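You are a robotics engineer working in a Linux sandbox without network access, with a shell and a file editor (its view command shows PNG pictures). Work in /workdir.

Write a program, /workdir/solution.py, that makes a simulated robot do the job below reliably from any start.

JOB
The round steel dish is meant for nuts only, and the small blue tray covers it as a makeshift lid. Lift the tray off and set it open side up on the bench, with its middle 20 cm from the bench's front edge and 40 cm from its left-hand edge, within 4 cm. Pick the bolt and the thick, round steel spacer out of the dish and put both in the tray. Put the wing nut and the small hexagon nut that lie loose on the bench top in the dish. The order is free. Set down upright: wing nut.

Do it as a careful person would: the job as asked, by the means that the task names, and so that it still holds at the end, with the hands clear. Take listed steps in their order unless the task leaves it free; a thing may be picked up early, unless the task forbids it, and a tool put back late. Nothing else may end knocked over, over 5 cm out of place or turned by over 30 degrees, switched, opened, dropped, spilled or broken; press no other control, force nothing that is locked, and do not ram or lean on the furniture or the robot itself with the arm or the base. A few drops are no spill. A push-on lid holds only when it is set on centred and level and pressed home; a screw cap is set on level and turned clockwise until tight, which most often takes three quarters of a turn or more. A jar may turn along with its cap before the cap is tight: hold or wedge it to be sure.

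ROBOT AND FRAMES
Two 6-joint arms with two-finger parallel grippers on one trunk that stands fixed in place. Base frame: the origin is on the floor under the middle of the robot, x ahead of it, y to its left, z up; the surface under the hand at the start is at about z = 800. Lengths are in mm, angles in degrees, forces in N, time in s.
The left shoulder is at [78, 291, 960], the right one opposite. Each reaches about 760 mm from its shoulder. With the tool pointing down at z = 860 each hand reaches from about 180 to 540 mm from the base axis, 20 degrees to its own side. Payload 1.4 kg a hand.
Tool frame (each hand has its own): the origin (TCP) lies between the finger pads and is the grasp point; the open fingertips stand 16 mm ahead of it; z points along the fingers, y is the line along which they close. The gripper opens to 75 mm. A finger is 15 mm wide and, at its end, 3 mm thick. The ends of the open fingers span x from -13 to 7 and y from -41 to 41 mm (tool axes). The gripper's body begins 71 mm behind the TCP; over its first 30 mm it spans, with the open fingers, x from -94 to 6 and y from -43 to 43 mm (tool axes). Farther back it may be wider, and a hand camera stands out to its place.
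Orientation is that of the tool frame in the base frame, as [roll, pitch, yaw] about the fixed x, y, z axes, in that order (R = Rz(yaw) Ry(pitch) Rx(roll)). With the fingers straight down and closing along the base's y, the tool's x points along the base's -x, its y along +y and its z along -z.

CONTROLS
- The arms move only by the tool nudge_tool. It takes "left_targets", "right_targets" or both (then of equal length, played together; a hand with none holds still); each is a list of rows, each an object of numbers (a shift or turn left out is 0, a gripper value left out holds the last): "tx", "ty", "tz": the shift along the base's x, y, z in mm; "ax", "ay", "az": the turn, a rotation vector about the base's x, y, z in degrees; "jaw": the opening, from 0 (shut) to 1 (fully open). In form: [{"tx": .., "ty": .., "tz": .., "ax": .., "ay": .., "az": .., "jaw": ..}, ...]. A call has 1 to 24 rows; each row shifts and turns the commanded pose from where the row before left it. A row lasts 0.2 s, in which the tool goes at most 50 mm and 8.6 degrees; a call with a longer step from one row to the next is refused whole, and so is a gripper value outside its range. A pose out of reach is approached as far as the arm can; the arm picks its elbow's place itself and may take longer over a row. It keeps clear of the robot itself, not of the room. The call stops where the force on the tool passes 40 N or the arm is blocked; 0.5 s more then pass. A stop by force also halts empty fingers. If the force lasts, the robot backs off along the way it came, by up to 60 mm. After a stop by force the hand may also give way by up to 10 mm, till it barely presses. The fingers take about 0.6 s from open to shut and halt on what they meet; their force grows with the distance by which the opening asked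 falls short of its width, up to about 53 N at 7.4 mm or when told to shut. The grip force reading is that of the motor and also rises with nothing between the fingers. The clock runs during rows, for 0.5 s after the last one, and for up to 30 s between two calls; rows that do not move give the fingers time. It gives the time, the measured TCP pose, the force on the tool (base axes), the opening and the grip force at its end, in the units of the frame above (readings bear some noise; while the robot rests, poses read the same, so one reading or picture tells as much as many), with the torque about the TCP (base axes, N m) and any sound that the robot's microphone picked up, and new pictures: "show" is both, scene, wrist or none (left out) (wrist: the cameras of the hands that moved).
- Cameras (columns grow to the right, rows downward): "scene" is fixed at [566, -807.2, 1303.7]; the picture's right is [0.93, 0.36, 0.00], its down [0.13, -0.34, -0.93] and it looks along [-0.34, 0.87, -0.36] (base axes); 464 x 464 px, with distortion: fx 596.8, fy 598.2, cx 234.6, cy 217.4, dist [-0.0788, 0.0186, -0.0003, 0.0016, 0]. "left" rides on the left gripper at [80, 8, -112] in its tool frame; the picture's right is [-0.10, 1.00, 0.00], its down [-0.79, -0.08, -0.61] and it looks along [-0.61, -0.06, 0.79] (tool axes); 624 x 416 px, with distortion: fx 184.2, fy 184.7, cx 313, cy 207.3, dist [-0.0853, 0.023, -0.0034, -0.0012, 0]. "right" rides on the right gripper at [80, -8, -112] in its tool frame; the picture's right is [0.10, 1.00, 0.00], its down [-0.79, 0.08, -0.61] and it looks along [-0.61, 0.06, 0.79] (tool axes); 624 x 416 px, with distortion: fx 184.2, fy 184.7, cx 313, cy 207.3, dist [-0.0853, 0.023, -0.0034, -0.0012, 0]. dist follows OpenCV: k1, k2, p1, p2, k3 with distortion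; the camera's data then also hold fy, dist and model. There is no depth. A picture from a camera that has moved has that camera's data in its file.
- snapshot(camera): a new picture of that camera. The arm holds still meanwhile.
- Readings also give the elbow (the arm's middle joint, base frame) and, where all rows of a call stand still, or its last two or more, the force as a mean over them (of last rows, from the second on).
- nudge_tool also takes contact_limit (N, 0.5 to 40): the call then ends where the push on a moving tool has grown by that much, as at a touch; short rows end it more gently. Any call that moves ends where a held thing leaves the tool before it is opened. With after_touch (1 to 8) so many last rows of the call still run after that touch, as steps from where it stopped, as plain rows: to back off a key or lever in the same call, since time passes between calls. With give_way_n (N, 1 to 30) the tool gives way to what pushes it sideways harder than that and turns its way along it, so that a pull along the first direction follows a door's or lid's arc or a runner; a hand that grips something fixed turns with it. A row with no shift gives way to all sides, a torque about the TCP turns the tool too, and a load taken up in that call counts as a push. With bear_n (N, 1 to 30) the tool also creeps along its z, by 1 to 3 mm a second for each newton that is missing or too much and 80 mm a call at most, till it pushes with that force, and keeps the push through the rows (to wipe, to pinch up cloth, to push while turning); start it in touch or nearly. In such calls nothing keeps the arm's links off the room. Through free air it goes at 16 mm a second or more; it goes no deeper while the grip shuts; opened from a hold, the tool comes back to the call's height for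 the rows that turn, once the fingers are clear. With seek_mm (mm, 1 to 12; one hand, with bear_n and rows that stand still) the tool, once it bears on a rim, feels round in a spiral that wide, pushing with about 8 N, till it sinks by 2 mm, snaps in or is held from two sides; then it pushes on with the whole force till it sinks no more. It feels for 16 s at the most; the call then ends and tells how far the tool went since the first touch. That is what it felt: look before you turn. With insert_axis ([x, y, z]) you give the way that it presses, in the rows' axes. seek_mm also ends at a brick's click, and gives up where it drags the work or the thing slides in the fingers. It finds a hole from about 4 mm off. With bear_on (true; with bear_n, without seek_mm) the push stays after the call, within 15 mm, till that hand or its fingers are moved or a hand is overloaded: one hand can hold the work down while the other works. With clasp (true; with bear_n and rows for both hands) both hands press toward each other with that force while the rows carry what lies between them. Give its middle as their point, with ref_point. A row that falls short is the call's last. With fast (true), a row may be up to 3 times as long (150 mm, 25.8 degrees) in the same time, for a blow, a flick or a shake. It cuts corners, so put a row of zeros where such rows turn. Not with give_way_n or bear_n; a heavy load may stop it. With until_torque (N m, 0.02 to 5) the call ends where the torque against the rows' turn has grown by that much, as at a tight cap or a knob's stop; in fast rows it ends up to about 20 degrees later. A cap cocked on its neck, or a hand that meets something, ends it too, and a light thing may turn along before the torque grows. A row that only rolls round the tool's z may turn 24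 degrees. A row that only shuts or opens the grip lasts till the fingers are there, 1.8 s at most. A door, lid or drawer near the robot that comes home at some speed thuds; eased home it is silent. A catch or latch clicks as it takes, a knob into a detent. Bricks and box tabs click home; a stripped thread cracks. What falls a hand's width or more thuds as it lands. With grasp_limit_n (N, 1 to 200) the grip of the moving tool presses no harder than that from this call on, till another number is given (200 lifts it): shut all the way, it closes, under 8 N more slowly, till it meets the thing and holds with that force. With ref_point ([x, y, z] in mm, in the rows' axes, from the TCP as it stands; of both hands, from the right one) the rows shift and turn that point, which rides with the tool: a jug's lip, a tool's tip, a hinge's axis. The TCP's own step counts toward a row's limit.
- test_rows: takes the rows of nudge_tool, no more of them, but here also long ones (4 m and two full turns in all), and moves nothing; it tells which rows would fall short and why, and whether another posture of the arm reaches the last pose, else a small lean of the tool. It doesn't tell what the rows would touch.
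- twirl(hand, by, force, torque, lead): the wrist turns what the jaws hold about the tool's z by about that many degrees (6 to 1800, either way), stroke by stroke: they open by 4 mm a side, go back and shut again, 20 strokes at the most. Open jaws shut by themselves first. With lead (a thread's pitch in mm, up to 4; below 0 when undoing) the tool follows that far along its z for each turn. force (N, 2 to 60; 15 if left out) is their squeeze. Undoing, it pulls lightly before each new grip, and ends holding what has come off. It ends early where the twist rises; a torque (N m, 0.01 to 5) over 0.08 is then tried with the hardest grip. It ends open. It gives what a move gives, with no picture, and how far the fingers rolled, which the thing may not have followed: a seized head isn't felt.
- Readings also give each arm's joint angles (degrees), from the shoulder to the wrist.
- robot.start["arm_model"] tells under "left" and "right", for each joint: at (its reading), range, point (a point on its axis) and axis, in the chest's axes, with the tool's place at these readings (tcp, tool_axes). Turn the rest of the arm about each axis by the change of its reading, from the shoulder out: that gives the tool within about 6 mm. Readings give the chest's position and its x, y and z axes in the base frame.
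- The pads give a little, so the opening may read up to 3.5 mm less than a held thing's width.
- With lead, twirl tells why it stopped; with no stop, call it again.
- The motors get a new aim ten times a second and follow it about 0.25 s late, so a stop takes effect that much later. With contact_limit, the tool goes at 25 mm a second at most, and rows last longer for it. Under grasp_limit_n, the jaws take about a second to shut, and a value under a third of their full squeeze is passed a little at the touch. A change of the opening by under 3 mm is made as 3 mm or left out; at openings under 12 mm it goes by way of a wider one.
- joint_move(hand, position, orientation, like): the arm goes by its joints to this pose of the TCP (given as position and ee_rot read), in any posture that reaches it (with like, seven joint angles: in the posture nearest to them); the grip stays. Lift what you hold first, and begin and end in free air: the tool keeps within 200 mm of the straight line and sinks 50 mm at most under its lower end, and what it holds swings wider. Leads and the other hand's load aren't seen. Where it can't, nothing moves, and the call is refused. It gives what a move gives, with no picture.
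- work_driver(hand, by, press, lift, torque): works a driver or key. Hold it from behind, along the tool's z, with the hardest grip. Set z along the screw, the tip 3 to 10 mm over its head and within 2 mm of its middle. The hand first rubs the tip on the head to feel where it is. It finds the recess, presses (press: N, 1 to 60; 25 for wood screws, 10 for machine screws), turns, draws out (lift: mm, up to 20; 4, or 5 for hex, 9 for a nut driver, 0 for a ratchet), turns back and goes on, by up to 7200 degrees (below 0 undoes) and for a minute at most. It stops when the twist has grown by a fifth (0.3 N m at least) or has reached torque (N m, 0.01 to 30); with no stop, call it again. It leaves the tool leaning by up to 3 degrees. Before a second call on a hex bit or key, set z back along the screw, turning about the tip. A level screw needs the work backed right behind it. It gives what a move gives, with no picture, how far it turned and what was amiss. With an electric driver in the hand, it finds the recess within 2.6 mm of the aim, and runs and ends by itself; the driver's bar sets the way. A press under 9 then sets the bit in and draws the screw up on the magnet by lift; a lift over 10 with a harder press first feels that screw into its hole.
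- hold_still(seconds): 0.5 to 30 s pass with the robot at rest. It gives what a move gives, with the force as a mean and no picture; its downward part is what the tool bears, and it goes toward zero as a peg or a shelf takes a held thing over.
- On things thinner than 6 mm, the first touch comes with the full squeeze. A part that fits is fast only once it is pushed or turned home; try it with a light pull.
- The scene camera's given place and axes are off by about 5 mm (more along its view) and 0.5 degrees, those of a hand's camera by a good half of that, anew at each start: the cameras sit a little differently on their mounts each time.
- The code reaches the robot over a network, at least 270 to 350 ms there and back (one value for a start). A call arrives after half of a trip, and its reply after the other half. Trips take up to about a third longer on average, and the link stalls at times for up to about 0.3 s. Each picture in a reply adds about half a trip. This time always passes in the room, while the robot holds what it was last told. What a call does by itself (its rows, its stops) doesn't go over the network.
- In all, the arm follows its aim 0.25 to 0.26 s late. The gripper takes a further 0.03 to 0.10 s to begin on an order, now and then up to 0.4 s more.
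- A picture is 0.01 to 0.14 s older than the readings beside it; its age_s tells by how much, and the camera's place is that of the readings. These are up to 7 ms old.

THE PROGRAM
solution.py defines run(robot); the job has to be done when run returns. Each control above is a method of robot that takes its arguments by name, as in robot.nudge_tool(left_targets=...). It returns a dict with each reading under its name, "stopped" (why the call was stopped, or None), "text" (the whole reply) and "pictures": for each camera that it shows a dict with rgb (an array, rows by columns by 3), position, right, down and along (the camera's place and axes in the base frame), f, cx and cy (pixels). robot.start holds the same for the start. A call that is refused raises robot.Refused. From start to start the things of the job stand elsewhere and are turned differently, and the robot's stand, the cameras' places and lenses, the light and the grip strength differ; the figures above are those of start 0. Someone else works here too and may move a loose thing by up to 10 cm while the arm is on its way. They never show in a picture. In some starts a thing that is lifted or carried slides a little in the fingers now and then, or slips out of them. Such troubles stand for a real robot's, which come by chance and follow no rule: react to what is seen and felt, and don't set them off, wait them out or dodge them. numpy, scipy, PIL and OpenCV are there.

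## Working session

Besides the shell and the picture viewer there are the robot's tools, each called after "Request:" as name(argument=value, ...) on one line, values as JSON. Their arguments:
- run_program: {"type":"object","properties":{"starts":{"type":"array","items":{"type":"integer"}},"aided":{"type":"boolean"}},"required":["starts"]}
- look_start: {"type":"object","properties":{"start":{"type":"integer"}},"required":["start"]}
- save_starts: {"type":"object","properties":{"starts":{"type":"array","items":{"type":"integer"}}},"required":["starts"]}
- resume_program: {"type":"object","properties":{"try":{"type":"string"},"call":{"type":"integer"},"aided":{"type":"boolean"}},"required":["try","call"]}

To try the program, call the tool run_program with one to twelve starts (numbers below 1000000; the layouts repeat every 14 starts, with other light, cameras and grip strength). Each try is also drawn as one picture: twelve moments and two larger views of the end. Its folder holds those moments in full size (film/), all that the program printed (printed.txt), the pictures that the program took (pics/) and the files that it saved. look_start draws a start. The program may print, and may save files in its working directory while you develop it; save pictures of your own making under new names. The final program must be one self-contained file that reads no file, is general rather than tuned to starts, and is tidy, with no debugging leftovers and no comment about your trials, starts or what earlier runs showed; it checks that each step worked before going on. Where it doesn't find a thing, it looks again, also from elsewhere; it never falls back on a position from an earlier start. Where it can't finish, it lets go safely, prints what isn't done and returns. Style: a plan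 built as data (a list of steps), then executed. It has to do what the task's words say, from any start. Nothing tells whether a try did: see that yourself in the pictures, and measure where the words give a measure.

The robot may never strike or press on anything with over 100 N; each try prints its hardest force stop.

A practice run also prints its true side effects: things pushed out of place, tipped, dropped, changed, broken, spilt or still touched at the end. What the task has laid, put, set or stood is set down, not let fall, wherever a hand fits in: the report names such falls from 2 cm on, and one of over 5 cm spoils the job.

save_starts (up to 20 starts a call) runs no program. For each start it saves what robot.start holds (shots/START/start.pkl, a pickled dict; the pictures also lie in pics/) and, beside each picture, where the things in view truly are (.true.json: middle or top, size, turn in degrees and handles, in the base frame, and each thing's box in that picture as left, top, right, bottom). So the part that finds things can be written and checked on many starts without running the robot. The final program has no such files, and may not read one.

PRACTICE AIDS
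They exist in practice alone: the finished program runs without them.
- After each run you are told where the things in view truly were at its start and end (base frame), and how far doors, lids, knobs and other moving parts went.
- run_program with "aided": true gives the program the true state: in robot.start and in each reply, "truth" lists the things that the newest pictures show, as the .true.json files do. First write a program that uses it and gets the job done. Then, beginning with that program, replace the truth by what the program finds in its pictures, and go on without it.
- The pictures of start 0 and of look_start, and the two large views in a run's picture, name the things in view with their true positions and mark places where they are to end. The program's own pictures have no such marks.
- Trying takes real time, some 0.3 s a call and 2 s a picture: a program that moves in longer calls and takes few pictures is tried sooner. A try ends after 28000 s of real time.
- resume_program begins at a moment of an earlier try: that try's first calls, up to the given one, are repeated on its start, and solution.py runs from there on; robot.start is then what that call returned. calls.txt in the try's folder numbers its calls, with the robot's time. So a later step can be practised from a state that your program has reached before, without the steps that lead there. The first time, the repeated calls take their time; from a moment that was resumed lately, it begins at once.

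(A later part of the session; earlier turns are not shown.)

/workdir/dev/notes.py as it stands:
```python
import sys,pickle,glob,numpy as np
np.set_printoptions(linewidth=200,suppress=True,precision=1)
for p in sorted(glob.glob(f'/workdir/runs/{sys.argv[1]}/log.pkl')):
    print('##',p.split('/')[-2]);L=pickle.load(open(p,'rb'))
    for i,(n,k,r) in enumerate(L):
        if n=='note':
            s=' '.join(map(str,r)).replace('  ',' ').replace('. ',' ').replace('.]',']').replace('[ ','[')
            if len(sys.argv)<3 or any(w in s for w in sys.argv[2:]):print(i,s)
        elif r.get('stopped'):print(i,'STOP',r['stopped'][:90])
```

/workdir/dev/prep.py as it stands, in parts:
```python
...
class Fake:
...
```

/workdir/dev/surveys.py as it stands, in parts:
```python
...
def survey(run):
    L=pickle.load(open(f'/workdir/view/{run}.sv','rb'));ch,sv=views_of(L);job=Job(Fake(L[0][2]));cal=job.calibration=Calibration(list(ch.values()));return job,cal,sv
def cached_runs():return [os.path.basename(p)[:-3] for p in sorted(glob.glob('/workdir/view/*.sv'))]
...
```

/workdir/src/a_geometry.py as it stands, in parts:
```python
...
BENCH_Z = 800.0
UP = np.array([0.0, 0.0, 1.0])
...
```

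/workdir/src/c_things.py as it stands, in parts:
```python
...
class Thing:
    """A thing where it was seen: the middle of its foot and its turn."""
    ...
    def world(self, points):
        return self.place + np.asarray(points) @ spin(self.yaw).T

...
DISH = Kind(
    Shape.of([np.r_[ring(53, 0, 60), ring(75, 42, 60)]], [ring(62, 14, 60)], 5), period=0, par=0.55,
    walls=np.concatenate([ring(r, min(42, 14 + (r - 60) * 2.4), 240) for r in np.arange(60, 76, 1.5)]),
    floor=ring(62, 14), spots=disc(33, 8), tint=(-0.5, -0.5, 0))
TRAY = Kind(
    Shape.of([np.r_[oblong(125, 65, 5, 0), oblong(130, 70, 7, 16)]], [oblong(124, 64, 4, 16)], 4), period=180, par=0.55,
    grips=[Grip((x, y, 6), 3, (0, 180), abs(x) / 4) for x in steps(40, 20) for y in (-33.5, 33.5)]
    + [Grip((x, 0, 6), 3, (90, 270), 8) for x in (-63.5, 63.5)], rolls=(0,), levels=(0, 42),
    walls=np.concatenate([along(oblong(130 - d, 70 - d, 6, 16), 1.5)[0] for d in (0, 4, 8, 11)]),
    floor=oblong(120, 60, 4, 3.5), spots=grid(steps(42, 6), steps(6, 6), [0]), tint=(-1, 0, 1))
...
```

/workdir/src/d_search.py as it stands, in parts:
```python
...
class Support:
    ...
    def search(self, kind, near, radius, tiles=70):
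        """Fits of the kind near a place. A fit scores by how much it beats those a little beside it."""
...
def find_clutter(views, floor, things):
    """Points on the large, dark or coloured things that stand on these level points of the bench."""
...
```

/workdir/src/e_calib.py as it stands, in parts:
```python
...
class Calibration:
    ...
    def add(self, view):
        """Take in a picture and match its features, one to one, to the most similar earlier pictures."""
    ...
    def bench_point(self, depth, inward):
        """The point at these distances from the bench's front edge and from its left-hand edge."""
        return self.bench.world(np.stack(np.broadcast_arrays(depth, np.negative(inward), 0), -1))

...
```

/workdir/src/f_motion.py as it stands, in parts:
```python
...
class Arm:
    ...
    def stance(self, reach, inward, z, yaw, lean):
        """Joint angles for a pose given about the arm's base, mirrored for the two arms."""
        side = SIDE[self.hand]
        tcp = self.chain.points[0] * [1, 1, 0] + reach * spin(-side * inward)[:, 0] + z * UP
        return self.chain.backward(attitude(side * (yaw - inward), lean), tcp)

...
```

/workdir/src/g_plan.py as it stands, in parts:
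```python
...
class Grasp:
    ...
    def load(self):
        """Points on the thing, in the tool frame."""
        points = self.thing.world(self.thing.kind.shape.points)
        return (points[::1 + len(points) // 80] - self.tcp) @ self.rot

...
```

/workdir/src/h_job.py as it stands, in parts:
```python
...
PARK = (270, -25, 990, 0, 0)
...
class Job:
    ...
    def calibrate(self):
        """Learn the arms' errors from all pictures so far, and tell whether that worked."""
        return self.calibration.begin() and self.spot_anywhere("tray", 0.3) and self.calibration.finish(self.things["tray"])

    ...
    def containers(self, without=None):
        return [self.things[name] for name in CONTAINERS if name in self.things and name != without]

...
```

```bash
cd /workdir; ls runs | tail -12; cd dev; python3 notes.py 022_start98; python3 notes.py 022_start110 | head -60; cat events.py prep.py t_tipplan.py t_reach.py
```

```text
021_start92
021_start93
022_start102
022_start104
022_start110
022_start112
022_start116
022_start94
022_start95
022_start96
022_start97
022_start98
## 022_start98
41 spot tray n12 r450 1.28 k0 [354 70 842] 90 err [0.7 0.2 0 ] 0 tilt 0 2.1s
42 spot wing nut n12 r450 0.75 k0 [228 158 800] 102 err [-0.1 -0.6 0 ] -1 tilt 0 4.8s
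43 spot hexagon nut n12 r450 1.00 k0 [405 174 800] 20 err [0.3 -0.9 0 ] -9 tilt 0 2.0s
46 spot tray n1 r18 1.28 k0 [353 71 842] 90 err [-0.6 1.4 0 ] 0 tilt 0 0.1s
52 pick tray left [-90 -0  0] k0 [0 33.5 6 ] open 23 gap 2.0 cost 0
54 down tray [-140  -0  0] k0 [390 -91 800] gap 2.0 cost 3
60 spot tray n1 r18 0.85 k0 [394 -93 800] 40 err [1.2 -1.7 0 ] 0 tilt 0 0.1s
65 spot dish n2 r18 1.53 k0 [353 69 800] 0 err [-0.5 0.5 0 ] 0 tilt 0 0.1s
66 spot bolt n2 r130 1.03 k0 [355 88 814] 92 err [0.9 -0.3 0 ] 2 tilt 0 5.1s
67 spot spacer n2 r130 1.03 k0 [354 39 814] 0 err [0 0 0] 0 tilt 0 0.7s
71 spot bolt n1 r18 1.10 k0 [355 92 814] 92 err [1.6 2.1 0 ] 2 tilt 0 0.4s
77 pick bolt right [92 10 0] k0 [3 0 1.5] open 30 gap 8.5 cost 7
80 spot tray n1 r18 0.85 k0 [393 -90 800] 40 err [0.7 0.8 0 ] -0 tilt 0 0.1s
81 down bolt [62 10 -0] k0 [375 -105 804] gap 8.5 cost 2
89 spot bolt n1 r18 1.46 k0 [376 -102 804] 61 err [3.3 0.8 -0.5] 1 tilt 0 0.6s
92 spot spacer n1 r18 1.10 k0 [356 40 814] 0 err [2.9 -0.1 0 ] 0 tilt 0 0.3s
99 pick spacer right [90 -0 0] k0 [0 0 2] open 42 gap 20.0 cost 0
102 spot tray n1 r18 0.85 k0 [392 -89 800] 39 err [2.4 -0.2 0 ] 1 tilt 0 0.1s
103 down spacer [50 -0 0] k0 [415 -70 804] gap 20.0 cost 12
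111 spot spacer n1 r18 0.91 k0 [417 -69 804] 0 err [5.1 -2.2 -0.5] 0 tilt 0 0.3s
115 spot hexagon nut n1 r18 0.71 k0 [405 175 800] 29 err [1.4 -0.3 0 ] 0 tilt 0 0.3s
124 pick hexagon nut left [-31 -0  0] k0 [0 0 0.5] open 36 gap 15.3 cost 1
127 spot dish n1 r18 1.10 k0 [355 69 800] 0 err [2 -1.3 0 ] 0 tilt 0 0.1s
128 down hexagon nut [-31 -0  0] k0 [331 69 814] gap 15.3 cost 1
136 spot hexagon nut n1 r18 0.77 k0 [332 72 814] 28 err [1.1 -0.8 0 ] 0 tilt 0 0.3s
139 spot wing nut n1 r18 NOT near [228 158 800] 0.3s
140 spot wing nut n1 r130 NOT near [228 158 800] 0.6s
145 spot dish n2 r18 1.21 k0 [355 68 800] 0 err [1.8 -3  0 ] 0 tilt 0 0.1s
146 spot tray n2 r18 NOT near [390 -89 800] 0.0s
147 spot wing nut n2 r170 0.88 k0 [228 158 800] 104 err [0.4 -1  0 ] 1 tilt 0 8.6s
154 spot dish n3 r18 1.71 k0 [355 70 800] 0 err [1.1 -0.9 0 ] 0 tilt 0 0.2s
155 spot tray n3 r18 0.85 k0 [388 -87 800] 39 err [2.6 -1.6 0 ] -0 tilt 0 0.1s
156 spot wing nut n3 r170 NOT near [355 69 800] 17.1s
161 spot dish n2 r18 NOT near [355 70 800] 0.0s
162 spot tray n2 r18 0.85 k0 [388 -87 800] 39 err [2.5 -1.7 0 ] -0 tilt 0 0.1s
163 spot wing nut n2 r170 NOT near [390 -88 800] 7.9s
168 spot dish n2 r18 1.24 k0 [355 69 800] 0 err [1.7 -2.3 0 ] 0 tilt 0 0.1s
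169 spot tray n2 r18 NOT near [388 -87 800] 0.0s
170 spot wing nut n2 r170 0.75 k0 [229 160 800] 100 err [0.3 -0  0 ] -3 tilt 0 8.0s
175 spot dish n2 r18 1.47 k0 [355 71 800] 0 err [1.6 -0.4 0 ] 0 tilt 0 0.1s
176 spot tray n2 r18 0.85 k0 [387 -87 800] 39 err [2.2 -1.6 0 ] -0 tilt 0 0.0s
177 spot wing nut n2 r170 NOT near [290 11 800] 11.5s
182 spot dish n2 r18 NOT near [355 71 800] 0.0s
183 spot tray n2 r18 0.85 k0 [387 -87 800] 39 err [2.2 -1.5 0 ] -0 tilt 0 0.1s
184 spot wing nut n2 r170 NOT near [289 -189 800] 6.7s
189 spot dish n2 r18 1.11 k0 [354 71 800] 0 err [0.4 -0.5 0 ] 0 tilt 0 0.1s
190 spot tray n2 r18 0.65 k0 [386 -83 800] 42 err [1.4 1.6 0 ] 2 tilt 0 0.0s
191 spot wing nut n2 r170 NOT near [461 210 800] 6.9s
196 spot dish n2 r18 NOT near [354 71 800] 0.0s
197 spot tray n2 r18 0.65 k0 [386 -86 800] 40 err [1.3 -0.3 0 ] 1 tilt 0 0.1s
198 spot wing nut n2 r170 NOT near [460 10 800] 8.3s
204 spot dish n2 r18 0.80 k0 [355 71 800] 0 err [1.1 -0.2 0 ] 0 tilt 0 0.0s
205 spot tray n2 r18 0.65 k0 [386 -86 800] 40 err [0.8 -0.2 0 ] 0 tilt 0 0.0s
206 spot wing nut n2 r170 NOT near [459 -190 800] 6.3s
210 spot wing nut n1 r18 0.77 k0 [228 159 800] 104 err [0 -1.3 0 ] 1 tilt 0 0.6s
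217 pick wing nut left [-76 -0  0] k0 [0 0 0.5] open 32 gap 11.6 cost 1
220 spot dish n1 r18 1.37 k0 [355 70 800] 0 err [1.2 -1  0 ] 0 tilt 0 0.0s
221 down wing nut [-76 -0  0] k0 [355 46 814] gap 11.6 cost 0
227 spot wing nut n1 r18 0.71 k0 [355 45 814] 102 err [0.6 -0.1 0 ] -1 tilt 0 0.6s
232 spot tray n2 r18 0.65 k0 [386 -86 800] 40 err [1.1 -0.7 0 ] 1 tilt 0 0.1s
233 spot bolt n2 r18 1.19 k0 [370 -102 804] 60 err [2.2 -2 -0.5] -1 tilt 0 1.0s
234 spot spacer n2 r18 0.84 k0 [413 -68 804] 0 err [1.4 -1.3 -0.5] 0 tilt 0 0.4s
239 spot dish n2 r18 1.64 k0 [354 70 800] 0 err [0.1 -1  0 ] 0 tilt 0 0.1s
240 spot hexagon nut n2 r18 0.95 k0 [331 73 814] 27 err [-0 -0.6 0 ] 1 tilt 0 0.6s
241 spot wing nut n2 r18 1.07 k0 [355 45 814] 102 err [0.2 0.1 0 ] -1 tilt 0 1.3s
## 022_start110
41 spot tray n12 r450 1.14 k0 [515 70 842] 90 err [2.1 -2.4 0 ] -0 tilt 0 2.0s
42 spot wing nut n12 r450 1.00 k0 [420 246 800] 149 err [0.5 -0.5 0 ] 2 tilt 0 4.5s
43 spot hexagon nut n12 r450 1.22 k0 [562 176 800] 4 err [-1.3 0  0 ] -2 tilt 0 1.9s
46 spot tray n1 r18 1.14 k0 [511 70 842] 90 err [-1.6 1.5 0 ] -0 tilt 0 0.1s
55 pick tray left [-90  5  0] k0 [0 33.5 6 ] open 23 gap 2.1 cost 4
57 down tray [-120  5  0] k0 [391 -92 800] gap 2.1 cost 2
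63 spot tray n1 r18 1.21 k0 [395 -93 800] 61 err [2.1 -1.8 0 ] 1 tilt 0 0.1s
68 spot dish n2 r18 1.32 k0 [512 68 800] 0 err [-0.7 -0.7 0 ] 0 tilt 0 0.1s
69 spot bolt n2 r130 0.83 k0 [510 87 814] 88 err [-2.8 -0.9 0 ] -2 tilt 0 3.7s
70 spot spacer n2 r130 1.07 k0 [512 38 814] 0 err [-0.7 -0.7 0 ] 0 tilt 0 0.5s
73 spot bolt n1 r18 0.78 k0 [513 88 814] 92 err [0.1 -1.3 0 ] 1 tilt 0 0.3s
77 spot bolt n1 r18 0.84 k0 [514 88 814] 92 err [1.2 -0.5 0 ] 2 tilt 0 0.3s
83 pick bolt left [-88 15  0] k0 [3 0 1.5] open 30 gap 8.5 cost 11
86 spot tray n1 r18 1.21 k0 [393 -90 800] 61 err [0 0.6 0 ] 1 tilt 0 0.1s
87 down bolt [-98 15  0] k0 [402 -75 804] gap 8.5 cost 3
93 spot bolt n1 r18 0.71 k0 [404 -74 804] 82 err [2.3 -1.1 -0.5] 1 tilt 0 0.7s
96 spot spacer n1 r18 1.02 k0 [514 38 814] 0 err [0.9 0.5 0 ] 0 tilt 0 0.3s
105 pick spacer left [-75 20  0] k0 [0 0 2] open 42 gap 20.7 cost 14
108 spot tray n1 r18 1.21 k0 [393 -91 800] 61 err [0.6 0.3 0 ] 1 tilt 0 0.1s
109 down spacer [-15 20  0] k0 [376 -109 804] gap 20.7 cost 7
115 spot spacer n1 r18 0.91 k0 [378 -107 804] 0 err [2.2 -0.4 -0.5] 0 tilt 0 0.3s
118 spot hexagon nut n1 r18 NOT near [562 176 800] 0.1s
119 spot hexagon nut n1 r130 0.73 k0 [626 155 800] 5 err [-2.4 2.3 0 ] 14 tilt 0 0.4s
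120 nopick hexagon nut FAIL there is no clear way
127 spot tray n2 r18 NOT near [393 -91 800] 0.0s
128 spot dish n2 r18 1.22 k0 [513 68 800] 0 err [1.5 -0.2 0 ] 0 tilt 0 0.1s
129 spot hexagon nut n2 r170 0.90 k0 [628 154 800] 4 err [0.1 1.3 0 ] 13 tilt 0 1.6s
130 nopick hexagon nut FAIL there is no clear way
137 spot tray n2 r18 NOT near [393 -91 800] 0.0s
138 spot dish n2 r18 1.15 k0 [513 69 800] 0 err [1.4 0.9 0 ] 0 tilt 0 0.1s
139 spot hexagon nut n2 r170 0.89 k0 [628 154 800] 4 err [0.5 1.5 0 ] 13 tilt 0 1.3s
140 nopick hexagon nut FAIL there is no clear way
147 spot tray n2 r18 NOT near [393 -91 800] 0.0s
148 spot dish n2 r18 0.79 k0 [514 70 800] 0 err [2.3 1.7 0 ] 0 tilt 0 0.0s
149 spot hexagon nut n2 r170 0.90 k0 [628 154 800] 4 err [0.3 1.5 0 ] 13 tilt 0 1.2s
150 nopick hexagon nut FAIL there is no clear way
157 spot tray n2 r18 NOT near [394 -91 800] 0.0s
158 spot dish n2 r18 0.76 k0 [514 69 800] 0 err [2.1 1.2 0 ] 0 tilt 0 0.0s
159 spot hexagon nut n2 r170 0.87 k0 [628 154 800] -9 err [0 1.2 0 ] 0 tilt 0 1.2s
166 spot tray n3 r18 NOT near [394 -91 800] 0.0s
167 spot dish n3 r18 1.09 k0 [513 70 800] 0 err [1.2 1.9 0 ] 0 tilt 0 0.1s
168 spot hexagon nut n3 r170 0.97 k0 [628 154 800] 40 err [-0.1 1.8 0 ] -11 tilt 0 1.6s
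169 nopick hexagon nut FAIL there is no clear way
176 spot tray n2 r18 NOT near [394 -91 800] 0.0s
177 spot dish n2 r18 1.07 k0 [513 69 800] 0 err [1.1 1 0 ] 0 tilt 0 0.1s
178 spot hexagon nut n2 r170 0.80 k0 [628 156 800] 12 err [0.2 2.9 0 ] 21 tilt 0 1.3s
185 spot tray n3 r18 NOT near [394 -91 800] 0.0s
186 spot dish n3 r18 1.16 k0 [514 70 800] 0 err [1.9 1.7 0 ] 0 tilt 0 0.1s
187 spot hexagon nut n3 r170 1.01 k0 [629 154 800] 40 err [0.4 1.6 0 ] -11 tilt 0 1.8s
188 nopick hexagon nut FAIL there is no clear way
195 spot tray n2 r18 NOT near [394 -91 800] 0.0s
196 spot dish n2 r18 1.25 k0 [514 68 800] 0 err [1.8 0.1 0 ] 0 tilt 0 0.1s
197 spot hexagon nut n2 r170 0.80 k0 [629 155 800] -9 err [1.1 2.7 0 ] 0 tilt 0 1.3s
204 spot tray n3 r18 NOT near [394 -91 800] 0.0s
205 spot dish n3 r18 1.15 k0 [514 70 800] 0 err [1.9 2 0 ] 0 tilt 0 0.1s
206 spot hexagon nut n3 r170 1.04 k0 [629 155 800] -7 err [0.4 2 0 ] 2 tilt 0 1.8s
209 spot wing nut n1 r18 0.94 k0 [419 248 800] 150 err [0.8 0.7 0 ] 3 tilt 0 0.3s
215 pick wing nut left [-30 -0  0] k0 [0 0 0.5] open 32 gap 11.5 cost 0
218 spot dish n1 r18 1.27 k0 [515 68 800] 0 err [2.7 -0.3 0 ] 0 tilt 0 0.1s
from prep import *
import re
def truth_thing(cal,v,name):
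    T=v.truth.get((TRUE_NAME[name],True))
    if T is None:return None
    p,yaw,tilt=true_place(cal,v,name);z=T['centre'][2];return p,yaw,tilt,z
def setup(job,cal,v):
    job.things={}
    for n,k in(('dish',DISH),('tray',TRAY)):
        t=truth_thing(cal,v,n)
        if t and t[2]<3:job.things[n]=Thing(k,t[0],t[1]*(n=='tray'),1)
def events(run):
    L,job,cal=load(run);seen=set()
    for i,x in enumerate(L):
        if x[0]=='note' and str(x[2][0]).startswith('spot'):
            m=re.match(r'spot (.*?) n(\d+) r(\d+)',x[2][0]);name,n=m[1],int(m[2])
            snaps=[j for j in range(i) if L[j][0]=='snapshot'][-n:];views=[v for v in cal.views if v.index in snaps]
            if len(views)<n or n>5 or (name,tuple(snaps)) in seen:continue
            seen.add((name,tuple(snaps)));setup(job,cal,views[-1]);yield job,cal,name,views,truth_thing(cal,views[-1],name)
"""Calibrate all views of runs; cache poses in view/RUN.cal (small)."""
import sys
from replay import *
class Fake:
    def __init__(s,start):s.start=start
def prep(run):
    L=log(run);ch,views=views_of(L);job=Job(Fake(L[0][2]));cal=job.calibration=Calibration(list(ch.values()))
    first=next(i for i,x in enumerate(L) if x[0]=='note' and 'spot tray' in str(x[2][0]) and 'NOT' not in x[2][0])
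    sv=[v for v in views if v.index<first]
    for v in sv:cal.add(v)
    assert cal.begin();job.spot('tray',sv,cal.bench_point(235,300),450,.4)
    for reach,tol in((10,(20,10,5,5)),(5,(4,2,2)),(3,(4,2,2))):cal.refine(sv,job.landmarks(),reach,tol)
    dish=Thing(DISH,job.things['tray'].place*[1,1,0]+BENCH_Z*UP,0.)
    floor=cal.bench_point(*np.meshgrid(np.arange(6.,480,3),np.arange(6.,700,3)));clutter=find_clutter(sv,floor,[dish,job.things['tray']])
    lm=job.landmarks()
    for v in views[len(sv):][:45]:
        cal.add(v);p=true_place(cal,v,'tray')
        if p is None or p[2]>2:lm=[]
        elif not lm or np.linalg.norm(lm[0].place-p[0])>8:lm=[Thing(TRAY,p[0],p[1],1)]
        cal.refine([v],lm,6,(5,4));cal.refine([v],lm,3,(3,2))
    pickle.dump(dict(poses={v.index:(v.rot,v.place) for v in cal.views},shift={h:c.mount_shift for h,c in ch.items()},errors={h:c.errors for h,c in ch.items()},bench=(cal.bench.place,cal.bench.yaw),clutter=clutter),open(f'/workdir/view/{run}.cal','wb'))
def load(run):
    L=log(run);C=pickle.load(open(f'/workdir/view/{run}.cal','rb'));ch,views=views_of(L);job=Job(Fake(L[0][2]));cal=job.calibration
    for a in job.arms:a.chain=ch[a.hand];a.chain.mount_shift=C['shift'][a.hand];a.chain.errors=C['errors'][a.hand]
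    cal.chains=list(ch.values());cal.views=[v for v in views if v.index in C['poses']];cal.bench=Thing(None,*C['bench']);job.clutter=C['clutter']
    for v in cal.views:v.rot,v.place=C['poses'][v.index];v.free=v.unhidden(2.5)
    return L,job,cal
if __name__=='__main__':
    for run in sys.argv[1:]:
        t=time.time();prep(run);print(run,time.time()-t)
from events import *
from multiprocessing import Pool
def desc(g):
    yaw,ml,roll=Rotation.from_matrix(g.rot@np.diag([-1,1,-1.])).as_euler('ZYX',degrees=True)
    return '[%s y%4.0f l%3.0f r%3.0f c%3.0f]'%(g.arm.hand[0],yaw,-ml,roll,g.cost)
def one(args):
    run,name,k,where=args
    L,job,cal=load(run);setup(job,cal,cal.views[-1]);rng=np.random.default_rng(hash((run[-2:].encode()[1],k,where))%1000)
    for a in job.arms:a.q=a.stance(*PARK)
    step=next(s for s in PLAN if s.thing==name);kind=KINDS[name][k];out=[]
    for _ in range(4):
        if where==0:
            while True:
                p=job.things['dish'].place*[1,1,0]+[*rng.uniform(-130,130,2),800]
                if all(not c.covers(p,35) for c in job.containers()) and job.is_open_bench(p+ring(25,0)).all():break
        else:p=job.things['dish'].place+[*rng.uniform(-28,28,2),14]
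        t=Thing(kind,p,rng.uniform(0,360));txt='';t0=time.time()
        for n in range(4):
            job.things[name]=t
            if n and job.is_done(step):break
            room=job.room(without=name);goals=job.goals(step,t);g=best_grasp(job.arms,t,goals,room)
            if g is None:txt+=' NONE %s yaw %d dish %s'%(t.place.round(),t.yaw,job.things['dish'].place.round());break
            d=best_drop(g,goals,room);t=d.thing;txt+=' '+desc(g)+desc(d)+'z%d%s'%(t.place[2],'T'*t.kind.is_tipped)
        else:txt+=' LOOP'
        out.append(f'{name} k{k} w{where} {time.time()-t0:.0f}s'+txt)
    return '\n'.join(out)
if __name__=='__main__':
    jobs=[('015_start5%d'%(i%8),n,k,w) for i,(n,k,w) in enumerate((n,k,w) for n in ('wing nut','spacer','hexagon nut') for k in range(1,len(KINDS[n])) for w in (0,1))]
    with Pool(2) as P:print('\n'.join(P.map(one,jobs,1)))
from events import *
L,job,cal=load('020_start81');ch=job.arms[0].chain
print(ch.low,ch.high,ch.points[0])
for lean in (40,-40):
  print('lean',lean); print('    ',' '.join('%4d'%h for h in range(-180,180,15)))
  for reach in range(240,561,40):
    h=np.arange(-180,180,15.);rot=attitude(h-30,lean,0*h);at=ch.points[0]*[1,1,0]+reach*spin(-30)[:,0]+800*UP
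    tcp=at-rot@PAD;tcp[:,2]+=at[2]-lowest(rot,tcp,hand_points(50))
    m=np.minimum(ch.inverse(rot,tcp)[1],ch.inverse(rot,tcp+54*UP)[1])
    print(reach,'',' '.join('%4d'%x if x>0 else '   .' for x in m))
```

```bash
cd /workdir; ls runs/022_start110 runs/022_start110/film; cat dev/pics.py; cat dev/replay.py; cat dev/recorder.py
```

```text
runs/022_start110:
calls.txt
film
film.png
log.pkl
pics
printed.txt
solution.py

runs/022_start110/film:
00_0s.png
01_24s.png
02_47s.png
03_91s.png
04_115s.png
05_148s.png
06_190s.png
07_237s.png
08_298s.png
09_400s.png
10_498s.png
11_591s.png
import sys
from replay import *
# usage: pics.py RUN:index[,index] ...   (first snapshots at or after each index)
ims=[]
for a in sys.argv[1:]:
    run,idx=a.split(':');L=log(run)
    for j in map(int,idx.split(',')):
        i=next(i for i in range(j,len(L)) if L[i][0]=='snapshot')
        im=list(L[i][2]['pictures'].values())[0]['rgb'][:260,92:532,::-1].copy();cv2.putText(im,f'{run} {i}',(5,16),0,.5,(0,255,255),2);ims.append(im)
tile(ims,3)
import sys,pickle,time,os,glob
def lib(*files):
    src=''.join(open('/workdir/src/'+f).read() for f in files);exec(compile(src,'lib','exec'),globals())
lib(*sorted(f for f in os.listdir('/workdir/src') if f.endswith('.py')))
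np.set_printoptions(linewidth=200,suppress=True,precision=2);cv2.setNumThreads(1)
TRUE_NAME={'tray':'fuse tray','dish':'steel parts dish','bolt':'bolt','spacer':'steel spacer','hexagon nut':'nut','wing nut':'wing nut'}
RUNS=[os.path.basename(p) for p in sorted(glob.glob('/workdir/runs/01[01]_*'))]+['009_start0','009_start13','005_start2']
def log(run):return pickle.load(open(f'/workdir/runs/{run}/log.pkl','rb'))
def views_of(L):
    st=L[0][2];ch={h:Chain(st,h) for h in HANDS};last=st;out=[];T={}
    for i,(n,k,r) in enumerate(L):
        if n=='note':continue
        for t in r.get('truth',[]):T[(t['name'],'centre' in t)]=t
        if 'left_position' in r:last=r
        if n=='snapshot':
            v=View({**last,'pictures':r['pictures']},ch[k['camera']]);v.truth=dict(T);v.index=i;v.held=v.gap<22 and last[k['camera']+'_gripper_force']>20;out.append(v)
    return ch,out
def cached(run):return pickle.load(open('/workdir/view/%s.pkl'%run,'rb'))
def true_place(cal,v,name):
    T=v.truth
    if (TRUE_NAME[name],True) not in T:return None
    t=T[(TRUE_NAME[name],True)];top=cal.views[-1].truth[('workbench top',False)]['top']
    return cal.bench.world(np.r_[t['centre'][:2],t['foot_top_z'][0]]-[top[0]-260,top[1]+300,800]),t['yaw']+cal.bench.yaw,t['tilt']
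def crop(v,centre,half,scale,curves=(),text=''):
    c=v.pixels(np.array(centre,float));M=np.array([[scale,0,half*scale-c[0]*scale],[0,scale,half*scale-c[1]*scale]])
    im=cv2.warpAffine(v.rgb[...,::-1],M,(int(2*half*scale),)*2,flags=cv2.INTER_CUBIC)
    for P in curves:
        for p in v.pixels(P)@M[:,:2].T+M[:,2]:cv2.circle(im,tuple(np.round(p*16).astype(int)),14,(0,0,255),-1,cv2.LINE_AA,4)
    cv2.putText(im,f'{v.index} {text}',(4,16),0,0.5,(0,255,255),1);return im
def tile(ims,cols,name='view/sheet.png'):
    ims=list(ims)
    while len(ims)%cols:ims.append(ims[0]*0)
    cv2.imwrite('/workdir/'+name,np.vstack([np.hstack(ims[i:i+cols]) for i in range(0,len(ims),cols)]))


# ---- development recorder
import pickle, time, traceback
LOG = []
TRUE_NAME={'tray':'fuse tray','dish':'steel parts dish','bolt':'bolt','spacer':'steel spacer','hexagon nut':'nut','wing nut':'wing nut'}
TRUTH = {}
class Recorder:
    def __init__(s, robot):
        s._r = robot; s.start = robot.start; s.Refused = robot.Refused
        LOG.append(('start', {}, robot.start)); s._keep(robot.start)
    def _keep(s, r):
        for t in r.get('truth', []) or []:
            TRUTH[(t['name'], 'centre' in t)] = t
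    def __getattr__(s, name):
        f = getattr(s._r, name)
        def g(**kw):
            r = f(**kw); LOG.append((name, kw, r)); s._keep(r); return r
        return g
def note(*a):
    LOG.append(('note', {}, a))
_spot = Job.spot
def spot(s, name, views, near, radius, least=SURE, level=None):
    t0 = time.process_time(); ok = _spot(s, name, views, near, radius, least, level); t = s.things.get(name)
    txt = f'spot {name} n{len(views)} r{radius} ' + (f'{t.score:.2f} k{KINDS[name].index(t.kind)} {t.place.round()} {t.yaw:.0f}' if ok else f'NOT near {np.round(near)}')
    if ok and (TRUE_NAME[name], True) in TRUTH and ('workbench top', False) in TRUTH:
        T = TRUTH[TRUE_NAME[name], True]; top = TRUTH['workbench top', False]['top']
        p = s.calibration.bench.world(np.r_[T['centre'][:2], T['foot_top_z'][0]] - [top[0] - 260, top[1] + 300, 800])
        txt += f" err {(t.place - p).round(1)} {wrap(t.yaw - T['yaw'] - s.calibration.bench.yaw, min(180, t.kind.period)) if t.kind.period else 0:.0f} tilt {T['tilt']}"
    note(txt + f' {time.process_time() - t0:.1f}s'); return ok
Job.spot = spot
LAST = []
_best_grasp = best_grasp
def best_grasp(*a):
    LAST[:] = [_best_grasp(*a)]; return LAST[0]
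def ypr(g): return (Rotation.from_matrix(g.rot @ np.diag([-1, 1, -1.])).as_euler('ZYX', degrees=True) * [1, -1, 1]).round()
_pick = Job.pick
def pick(s, step):
    why = ''
    try: _pick(s, step)
    except Trouble as t: why = 'FAIL ' + str(t)[:40]; raise
    finally:
        g = LAST[0]
        if g: note('pick', step.thing, g.arm.hand, ypr(g), f'k{KINDS[step.thing].index(g.thing.kind)}', np.array(g.grip.at), why, 'open', g.gap, 'gap', g.arm.gap, 'cost %.0f' % g.cost)
        else: note('nopick', step.thing, why)
Job.pick = pick
_set_down = Job.set_down
def set_down(s, d):
    name = next(n for n, ks in KINDS.items() if d.thing.kind in ks)
    note('down', name, ypr(d), f'k{KINDS[name].index(d.thing.kind)}', d.thing.place.round(), 'gap', s.arm.gap, 'cost %.0f' % d.cost); _set_down(s, d)
Job.set_down = set_down
_run = run
def run(robot):
    np.set_printoptions(linewidth=200, suppress=True, precision=2)
    try:
        _run(Recorder(robot))
    except Exception:
        traceback.print_exc()
    finally:
        pickle.dump(LOG, open('log.pkl', 'wb'))
```

```bash
cd /workdir/dev; export OMP_NUM_THREADS=1 OPENBLAS_NUM_THREADS=1; python3 pics.py 022_start110:116,122,125 022_start98:137,142,144
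```

```text
(no output)
```

View /workdir/view/sheet.png

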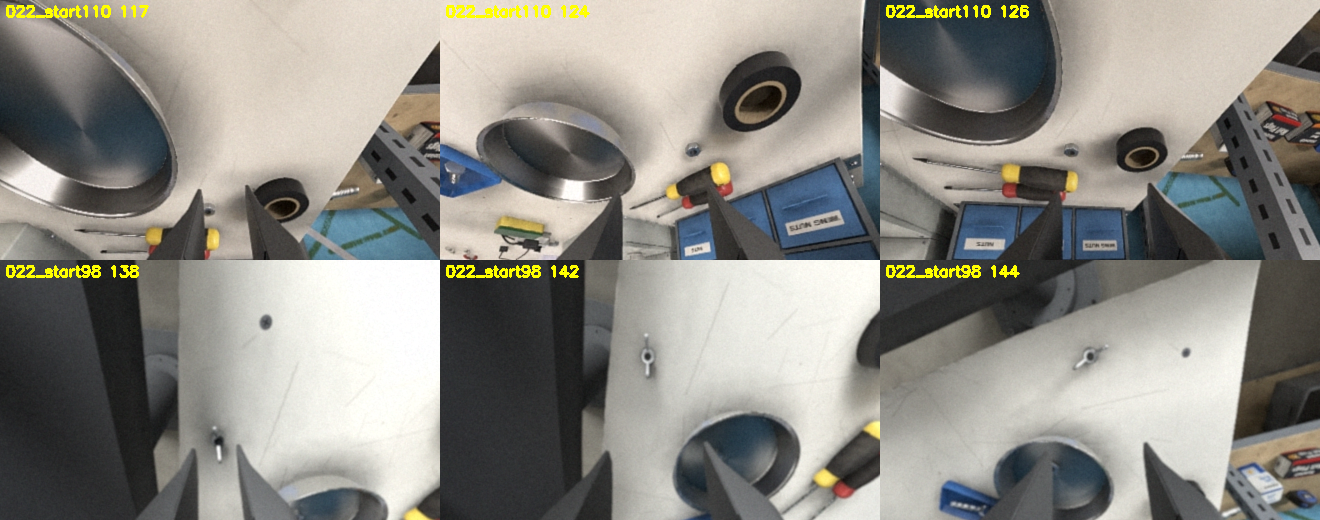

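View /workdir/runs/022_start110/film.png

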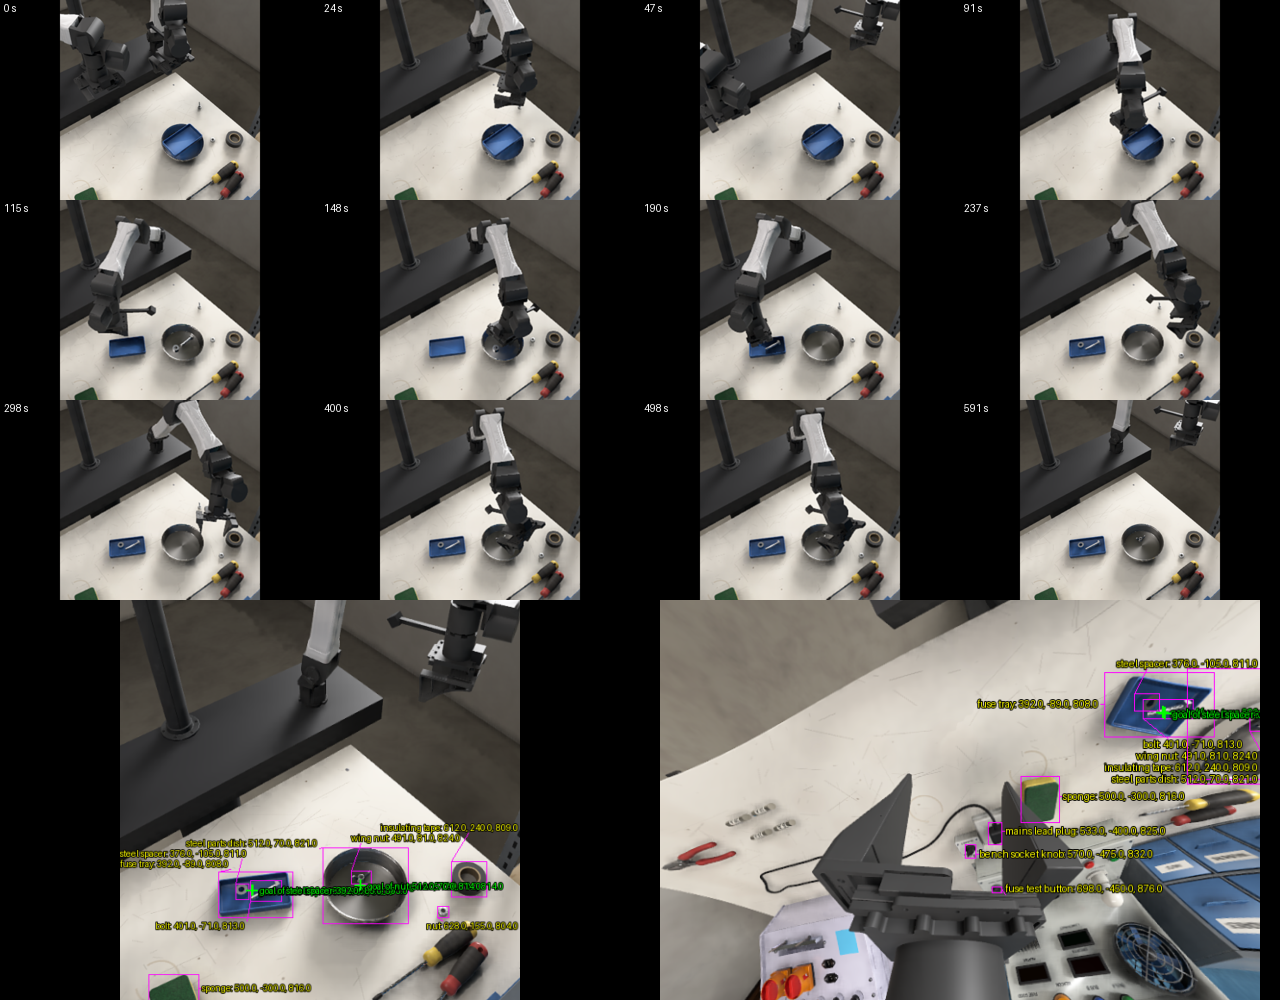

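```bash
cd /workdir/dev; export OMP_NUM_THREADS=1 OPENBLAS_NUM_THREADS=1; cat ../src/e_calib.py | sed -n 150,267p; cat surveys.py
```

```text
            self.sightings[view, self.bench] = Sighting(*map(np.array, zip(*rows)), 0.2)

    def trace(self, view, thing, reach):
        """Find a container's outline in a picture, up to so many pixels from where it is expected."""
        shape, rot, image = thing.kind.shape, spin(thing.yaw), view.tinted(thing.kind.tint)
        eye, outward = thing.local(view.place), shape.faces + shape.other_faces
        tangents = unit(shape.pieces * np.copysign(1, (np.cross(shape.points - eye, shape.pieces) * outward).sum(1))[:, None])
        pixels, normals = view.across(thing.world(shape.points), outward @ rot.T, tangents @ rot.T)
        used = shape.shown(eye)[0]
        pixels, normals = pixels[used] + grid(steps(reach, 1), steps(reach, 1))[:, None], normals[used]
        seen = view.sees(pixels + 3 * normals) & view.sees(pixels - 3 * normals)
        fall = (sample(image, pixels - normals) - sample(image, pixels + normals)).clip(-10, 50) * seen
        best = fall.sum(1).argmax()
        found, strength = steepest(image, pixels[best], normals, 1.5 + reach / 8)
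        good = (strength > 9) & seen[best]
        self.sightings.pop((view, thing), None)
        if good.sum() > max(12 + 2 * reach, seen[best].sum() / 2):
            self.sightings[view, thing] = Sighting(view.rays(found[good]), shape.points[used][good],
                                                   tangents[used][good], np.full(good.sum(), 0.7), 0.4)

    def equations(self):
        """Blocks of misses, in their standard deviations, with their slopes by the two things they tie."""
        for first, second, rays, other_rays in self.links:
            base = second.place - first.place
            way, a, b = unit(base), rays @ first.rot.T, other_rays @ second.rot.T
            way_a, way_b, both = np.cross(way, a), np.cross(way, b), np.cross(a, b)
            by_shift = (both - np.outer(both @ way, way)) / np.linalg.norm(base)
            slopes = np.c_[np.radians(np.cross(way_b, a)), -by_shift, np.radians(np.cross(b, way_a)), by_shift]
            sigma = 0.35 / first.focal[0] * np.sqrt((way_a ** 2 + way_b ** 2).sum(1) + 1e-3)
            yield first, second, both @ way / sigma, slopes / sigma[:, None]
        for (view, thing), sighting in self.sightings.items():
            rays, tangents = sighting.rays @ view.rot.T, sighting.tangents @ spin(thing.yaw).T
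            sight = thing.world(sighting.points) - view.place
            normals, by_shift = np.cross(sight, tangents), np.cross(tangents, rays)
            by_turn = np.cross(rays, normals)
            slopes = np.c_[np.radians(by_turn), -by_shift,
                           np.radians(np.cross(view.place - thing.place, by_shift) - by_turn), by_shift]
            sigma = sighting.sigma / view.focal[0] * np.linalg.norm(normals, axis=1)
            block, swell = np.c_[(rays * normals).sum(1), slopes] / sigma[:, None], sighting.swell / sighting.sigma
            block -= np.outer(swell, swell @ block) * (1 - (1 + swell @ swell) ** -0.5) / (swell @ swell)
            yield view, thing, block[:, 0], block[:, 1:]

    def solve(self, tolerances=(4, 2, 2)):
        """Robust Gauss-Newton steps on each picture's slack, the landmarks and the arms' errors."""
        landmarks = list(dict.fromkeys(thing for _, thing in self.sightings))
        columns = {item: 6 * k + np.arange(6) for k, item in enumerate(self.views + landmarks)}
        size, count = 6 * len(columns), len(Chain.SPREAD)
        effect = np.eye(size, size + count * len(self.chains))
        for c, chain in enumerate(self.chains):
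            views = [view for view in self.views if view.chain is chain]
            rot, place = self.cameras(chain, views, chain.errors)
            for k, change in enumerate(np.eye(count) * 0.01):
                new_rot, new_place = self.cameras(chain, views, chain.errors + change)
                effect[[columns[view] for view in views], size + c * count + k] = np.c_[
                    turn_vector(new_rot @ rot.swapaxes(1, 2)), new_place - place] / 0.01
        stays_level = np.ravel([[1e-3, 1e-3, 3, 50, 50, 1e-3] for thing in landmarks])
        spread = np.r_[np.tile(self.SLACK, len(self.views)), stays_level, np.tile(Chain.SPREAD, len(self.chains))]
        for tolerance in tolerances:
            normal, gradient = np.zeros((size, size)), np.zeros(size)
            for first, second, misses, slopes in self.equations():
                both = np.r_[columns[first], columns[second]]
                weighted = slopes.T / (1 + (misses / tolerance) ** 2) * min(1.0, 60 / len(misses))
                normal[np.ix_(both, both)] += weighted @ slopes
                gradient[both] += weighted @ misses
            drift = np.r_[np.ravel([view.slack for view in self.views]), np.zeros(len(stays_level)),
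                          np.ravel([chain.errors - Chain.EXPECTED for chain in self.chains])]
            step = -np.linalg.solve(effect.T @ normal @ effect + np.diag(spread ** -2.0),
                                    effect.T @ gradient + drift / spread ** 2)
            for view in self.views:
                view.slack = view.slack + step[columns[view]]
            for thing in landmarks:
                _, _, yaw, x, y, _ = step[columns[thing]]
                thing.place, thing.yaw = thing.place + [x, y, 0], thing.yaw + yaw
            for chain, change in zip(self.chains, step[size:].reshape(-1, count)):
                chain.errors = chain.errors + change
            self.place_views(self.views)

    def refine(self, views, containers, reach, tolerances=(4, 2, 2)):
        for view in views:
            self.trace_bench(view, reach)
            for thing in containers:
                self.trace(view, thing, reach)
        self.solve(tolerances)

    def begin(self):
        """A fresh, rough fit to the features and the bench. Tells whether it found the bench."""
        for view in self.views:
            view.slack = np.zeros(6)
        for chain in self.chains:
            chain.errors = Chain.EXPECTED
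            fit_mount(chain, [view for view in self.views if view.chain is chain])
        self.place_views(self.views)
        self.sightings = {}
        self.solve((40, 30, 20, 12, 8, 5, 4, 3, 2))
        self.bench = self.find_bench()
        if self.bench:
            self.refine(self.views, [], 12, (20, 10, 5, 5))
            self.refine(self.views, [], 6)
        return self.bench is not None

    def finish(self, container):
        """Fit to a container, whose outline is less easily mistaken than an edge, and then to the bench anew.

        Tells whether the pictures of both hands show both landmarks where they should.
        """
        self.sightings = {}
        for view in self.views:
            self.trace(view, container, 24)
        self.solve((30, 20, 10, 5, 3))
        self.bench = self.find_bench()
        if self.bench is None:
            return False
        for reach, tolerances in ((10, (10, 5, 4)), (5, (4, 2, 2)), (3, (4, 2, 2))):
            self.refine(self.views, [container], reach, tolerances)
        return all(sum(view.chain is chain and thing is landmark for view, thing in self.sightings) >= least
                   for chain in self.chains for landmark, least in ((self.bench, 4), (container, 2)))


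from t_mos_cache import *
def cache(run):
    p=f'/workdir/view/{run}.sv'
    if os.path.exists(p):return
    L=log(run);L=L[:[i for i,x in enumerate(L) if x[0]=='snapshot'][11]+1]
    L[0]=(L[0][0],L[0][1],{k:v for k,v in L[0][2].items() if k!='pictures'});pickle.dump(L,open(p,'wb'))
def survey(run):
    L=pickle.load(open(f'/workdir/view/{run}.sv','rb'));ch,sv=views_of(L);job=Job(Fake(L[0][2]));cal=job.calibration=Calibration(list(ch.values()));return job,cal,sv
def cached_runs():return [os.path.basename(p)[:-3] for p in sorted(glob.glob('/workdir/view/*.sv'))]
if __name__=='__main__':
    with Pool(2) as P:P.map(cache,allruns(12),1)
```

```bash
cd /workdir/dev; export OMP_NUM_THREADS=1 OPENBLAS_NUM_THREADS=1; cat t_moved.py t_mos_cache.py; timeout 550 python3 t_moved.py | tail -40
```

```text
import pickle, sys, glob, numpy as np
from multiprocessing import Pool
def one(p):
    L=pickle.load(open(p,'rb'));last={};out=[]
    for i,(n,kw,r) in enumerate(L):
        if n=='note' or 'left_position' not in r:continue
        for t in r.get('truth',[]) or []:
            if 'centre' in t:
                c=np.array(t['centre']);key=t['name']
                if key in last and 'breaker' not in key:
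                    d=min(np.linalg.norm(np.array(r[h+'_position'])-c) for h in('left','right'))
                    if np.linalg.norm(c-last[key][0])>8 and last[key][1]>70 and abs(c[2]-last[key][0][2])<3:out.append(f"{p.split('/')[-2]} {i} {key} {last[key][0]} {c} hand {d:.0f}")
                last[key]=c,min(np.linalg.norm(np.array(r[h+'_position'])-c) for h in('left','right'))
    return out
with Pool(2) as P:print(*sum(P.map(one,sorted(glob.glob('../runs/01[0-4]*/log.pkl')+glob.glob('../runs/021*/log.pkl')),1),[]),sep='\n')
from prep import *
from multiprocessing import Pool
def one(run):
    if os.path.exists(f'/workdir/view/{run}.mos'):return
    L=log(run);L=L[:[i for i,x in enumerate(L) if x[0]=='snapshot'][11]+1];ch,sv=views_of(L);cal=Calibration(list(ch.values()))
    for v in sv:cal.add(v)
    for c in cal.chains:fit_mount(c,[v for v in sv if v.chain is c])
    cal.place_views(sv);cal.solve((30,20,10,5,5))
    xs, ys = np.arange(100.0, 760, 3), np.arange(-420.0, 560, 3)
    layers=overhead(sv,(v.tinted()/v.white for v in sv),xs,ys,BENCH_Z).astype('f2')
    top=sv[-1].truth[('workbench top',False)]['top']
    pickle.dump((layers,[top[0]-260,top[1]+300]),open(f'/workdir/view/{run}.mos','wb'))
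def allruns(least=10):
    runs={}
    for p in sorted(glob.glob('/workdir/runs/0[1-9]*/log.pkl')):
        r=p.split('/')[-2]
        if int(r[:3])>=least:runs[r[4:]]=r
    return sorted(runs.values())
if __name__=='__main__':
    with Pool(2) as P:P.map(one,allruns(12),1)
010_start14 126 nut [403. 175. 804.] [381. 214. 804.] hand 63
010_start19 124 nut [493. 187. 804.] [502. 146. 804.] hand 62
011_start23 148 wing nut [294. 110. 810.] [352. 104. 810.] hand 72
011_start24 138 nut [472. 168. 804.] [445. 208. 804.] hand 69
013_start30 129 wing nut [316. 159. 810.] [321. 209. 810.] hand 73
013_start41 88 steel spacer [553.  40. 821.] [562.  97. 821.] hand 77
014_start31 129 wing nut [354. 183. 810.] [405. 232. 810.] hand 80
014_start47 183 wing nut [497.   6. 824.] [526.  -3. 824.] hand 74
021_start87 93 steel spacer [434. -10. 821.] [451.  39. 821.] hand 77
021_start92 140 wing nut [377.  76. 810.] [427. 120. 810.] hand 71
021_start92 144 wing nut [427. 120. 810.] [450. 142. 810.] hand 144
```

```bash
cd /workdir/dev; export OMP_NUM_THREADS=1 OPENBLAS_NUM_THREADS=1; cat > layouts.py <<'EOF'
"""One calibrated survey per layout, cached small."""
from surveys import *
import re
def runs_by_layout():
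    out={}
    for r in cached_runs():out[int(re.search(r'start(\d+)',r)[1])%14]=r
    return out
def make(k):
    run=runs_by_layout()[k];job,cal,sv=survey(run)
    for a,c in zip(job.arms,cal.chains):a.chain=c
    for v in sv:cal.add(v)
    assert job.calibrate()
    job.things['dish']=Thing(DISH,job.things['tray'].place*[1,1,0]+BENCH_Z*UP,0.)
    floor=cal.bench_point(*np.meshgrid(np.arange(6.,540,3),np.arange(6.,700,3)));clutter=find_clutter(sv,floor,job.containers())
    T=sv[-1].truth;top=T[('workbench top',False)]['top'];conv=lambda p:cal.bench.world(np.r_[p[:2],800]-[top[0]-260,top[1]+300,800])
    places={n:conv(t['centre']) for (n,c),t in T.items() if c}
    pickle.dump(dict(run=run,errors=[c.errors for c in cal.chains],bench=(cal.bench.place,cal.bench.yaw),clutter=clutter,places=places,truth=T,dish=job.things['dish'].place),open(f'/workdir/view/layout{k}.pkl','wb'))
def layout(k):
    C=pickle.load(open(f'/workdir/view/layout{k}.pkl','rb'));L=pickle.load(open(f"/workdir/view/{C['run']}.sv",'rb'));job=Job(Fake(L[0][2]));cal=job.calibration
    for a,e in zip(job.arms,C['errors']):a.chain.errors=e;a.q=a.stance(*PARK)
    cal.bench=Thing(None,*C['bench']);job.clutter=C['clutter']
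    job.things={'dish':Thing(DISH,C['dish'],0.,1),'tray':Thing(TRAY,cal.bench_point(200,400),40.,1)}
    return job,C
if __name__=='__main__':
    with Pool(2) as P:P.map(make,range(14),1)
    for k in range(14):
        job,C=layout(k);print(k,C['run'],'corner',C['bench'][0].round()[:2],'dish',C['dish'].round()[:2],'nut',C['places']['nut'].round()[:2],'wing',C['places']['wing nut'].round()[:2])
    for (n,c),t in C['truth'].items():print(n,t.get('centre',t.get('top')),t.get('size'))
EOF
time python3 layouts.py
```

```text
0 021_start84 corner [192. 312.] dish [353.  72.] nut [404. 175.] wing [228. 160.]
1 021_start85 corner [290. 210.] dish [418. -30.] nut [478.  79.] wing [408. 139.]
2 021_start86 corner [242. 259.] dish [425.  20.] nut [370. 198.] wing [318. 158.]
3 021_start87 corner [290. 260.] dish [433.  21.] nut [368. 124.] wing [354. 183.]
4 021_start88 corner [191. 259.] dish [373.  21.] nut [256. 199.] wing [228. 155.]
5 021_start89 corner [240. 259.] dish [510.  20.] nut [493. 186.] wing [432. 166.]
6 021_start90 corner [190. 309.] dish [371.  70.] nut [473. 124.] wing [262. 102.]
7 021_start91 corner [290. 261.] dish [402.  21.] nut [387. 167.] wing [418. 200.]
8 021_start92 corner [241. 258.] dish [519.  20.] nut [434. 209.] wing [378.  74.]
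9 021_start93 corner [242. 209.] dish [460.   5.] nut [507. 110.] wing [296. 109.]
10 020_start80 corner [340. 261.] dish [456.  21.] nut [472. 169.] wing [380. 178.]
11 020_start81 corner [190. 260.] dish [475.  21.] nut [404. 199.] wing [324. 199.]
12 020_start82 corner [192. 310.] dish [510.  70.] nut [563. 175.] wing [419. 247.]
13 020_start83 corner [293. 309.] dish [553.  69.] nut [520. 209.] wing [538. 167.]
fuse tray [553.0, 70.0, 850.0] [130.0, 70.0, 16.0]
workbench top [550.0, 10.0, 800.0] [540.0, 440.0]
bolt [553.0, 90.0, 823.0] [58.0, 20.0, 17.0]
fuse tray [553.0, 70.0, 845.0] [120.0, 60.0]
wing nut [536.0, 170.0, 810.0] [38.0, 12.0, 19.0]
nut [517.0, 212.0, 804.0] [19.0, 16.0, 8.0]
steel parts dish [553.0, 70.0, 821.0] [150.0, 146.0, 42.0]
insulating tape [653.0, 240.0, 809.0] [62.0, 62.0, 19.0]
sponge [600.0, -300.0, 816.0] None
mains lead plug [633.0, -400.0, 825.0] [36.0, 54.0, 45.0]
bench socket knob [670.0, -475.0, 832.0] None
mains lead connector [578.0, -706.0, 810.0] [28.0, 20.0, 65.0]
nut dish [553.0, 70.0, 814.0] [94.0, 94.0]
flat screwdriver [718.0, 60.0, 815.0] [214.0, 34.0, 31.0]
cross screwdriver [773.0, 50.0, 815.0] [204.0, 34.0, 31.0]
fan start button [798.0, -155.0, 876.0] None
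spare breaker [768.0, 470.0, 1065.0] [18.0, 79.0, 68.0]
fan stop button [798.0, -215.0, 876.0] None
heater dial [804.0, -290.0, 878.0] None
steel spacer [553.0, 40.0, 821.0] [22.0, 21.0, 15.0]
real	1m20.415s
user	2m29.745s
sys	0m6.327s
```

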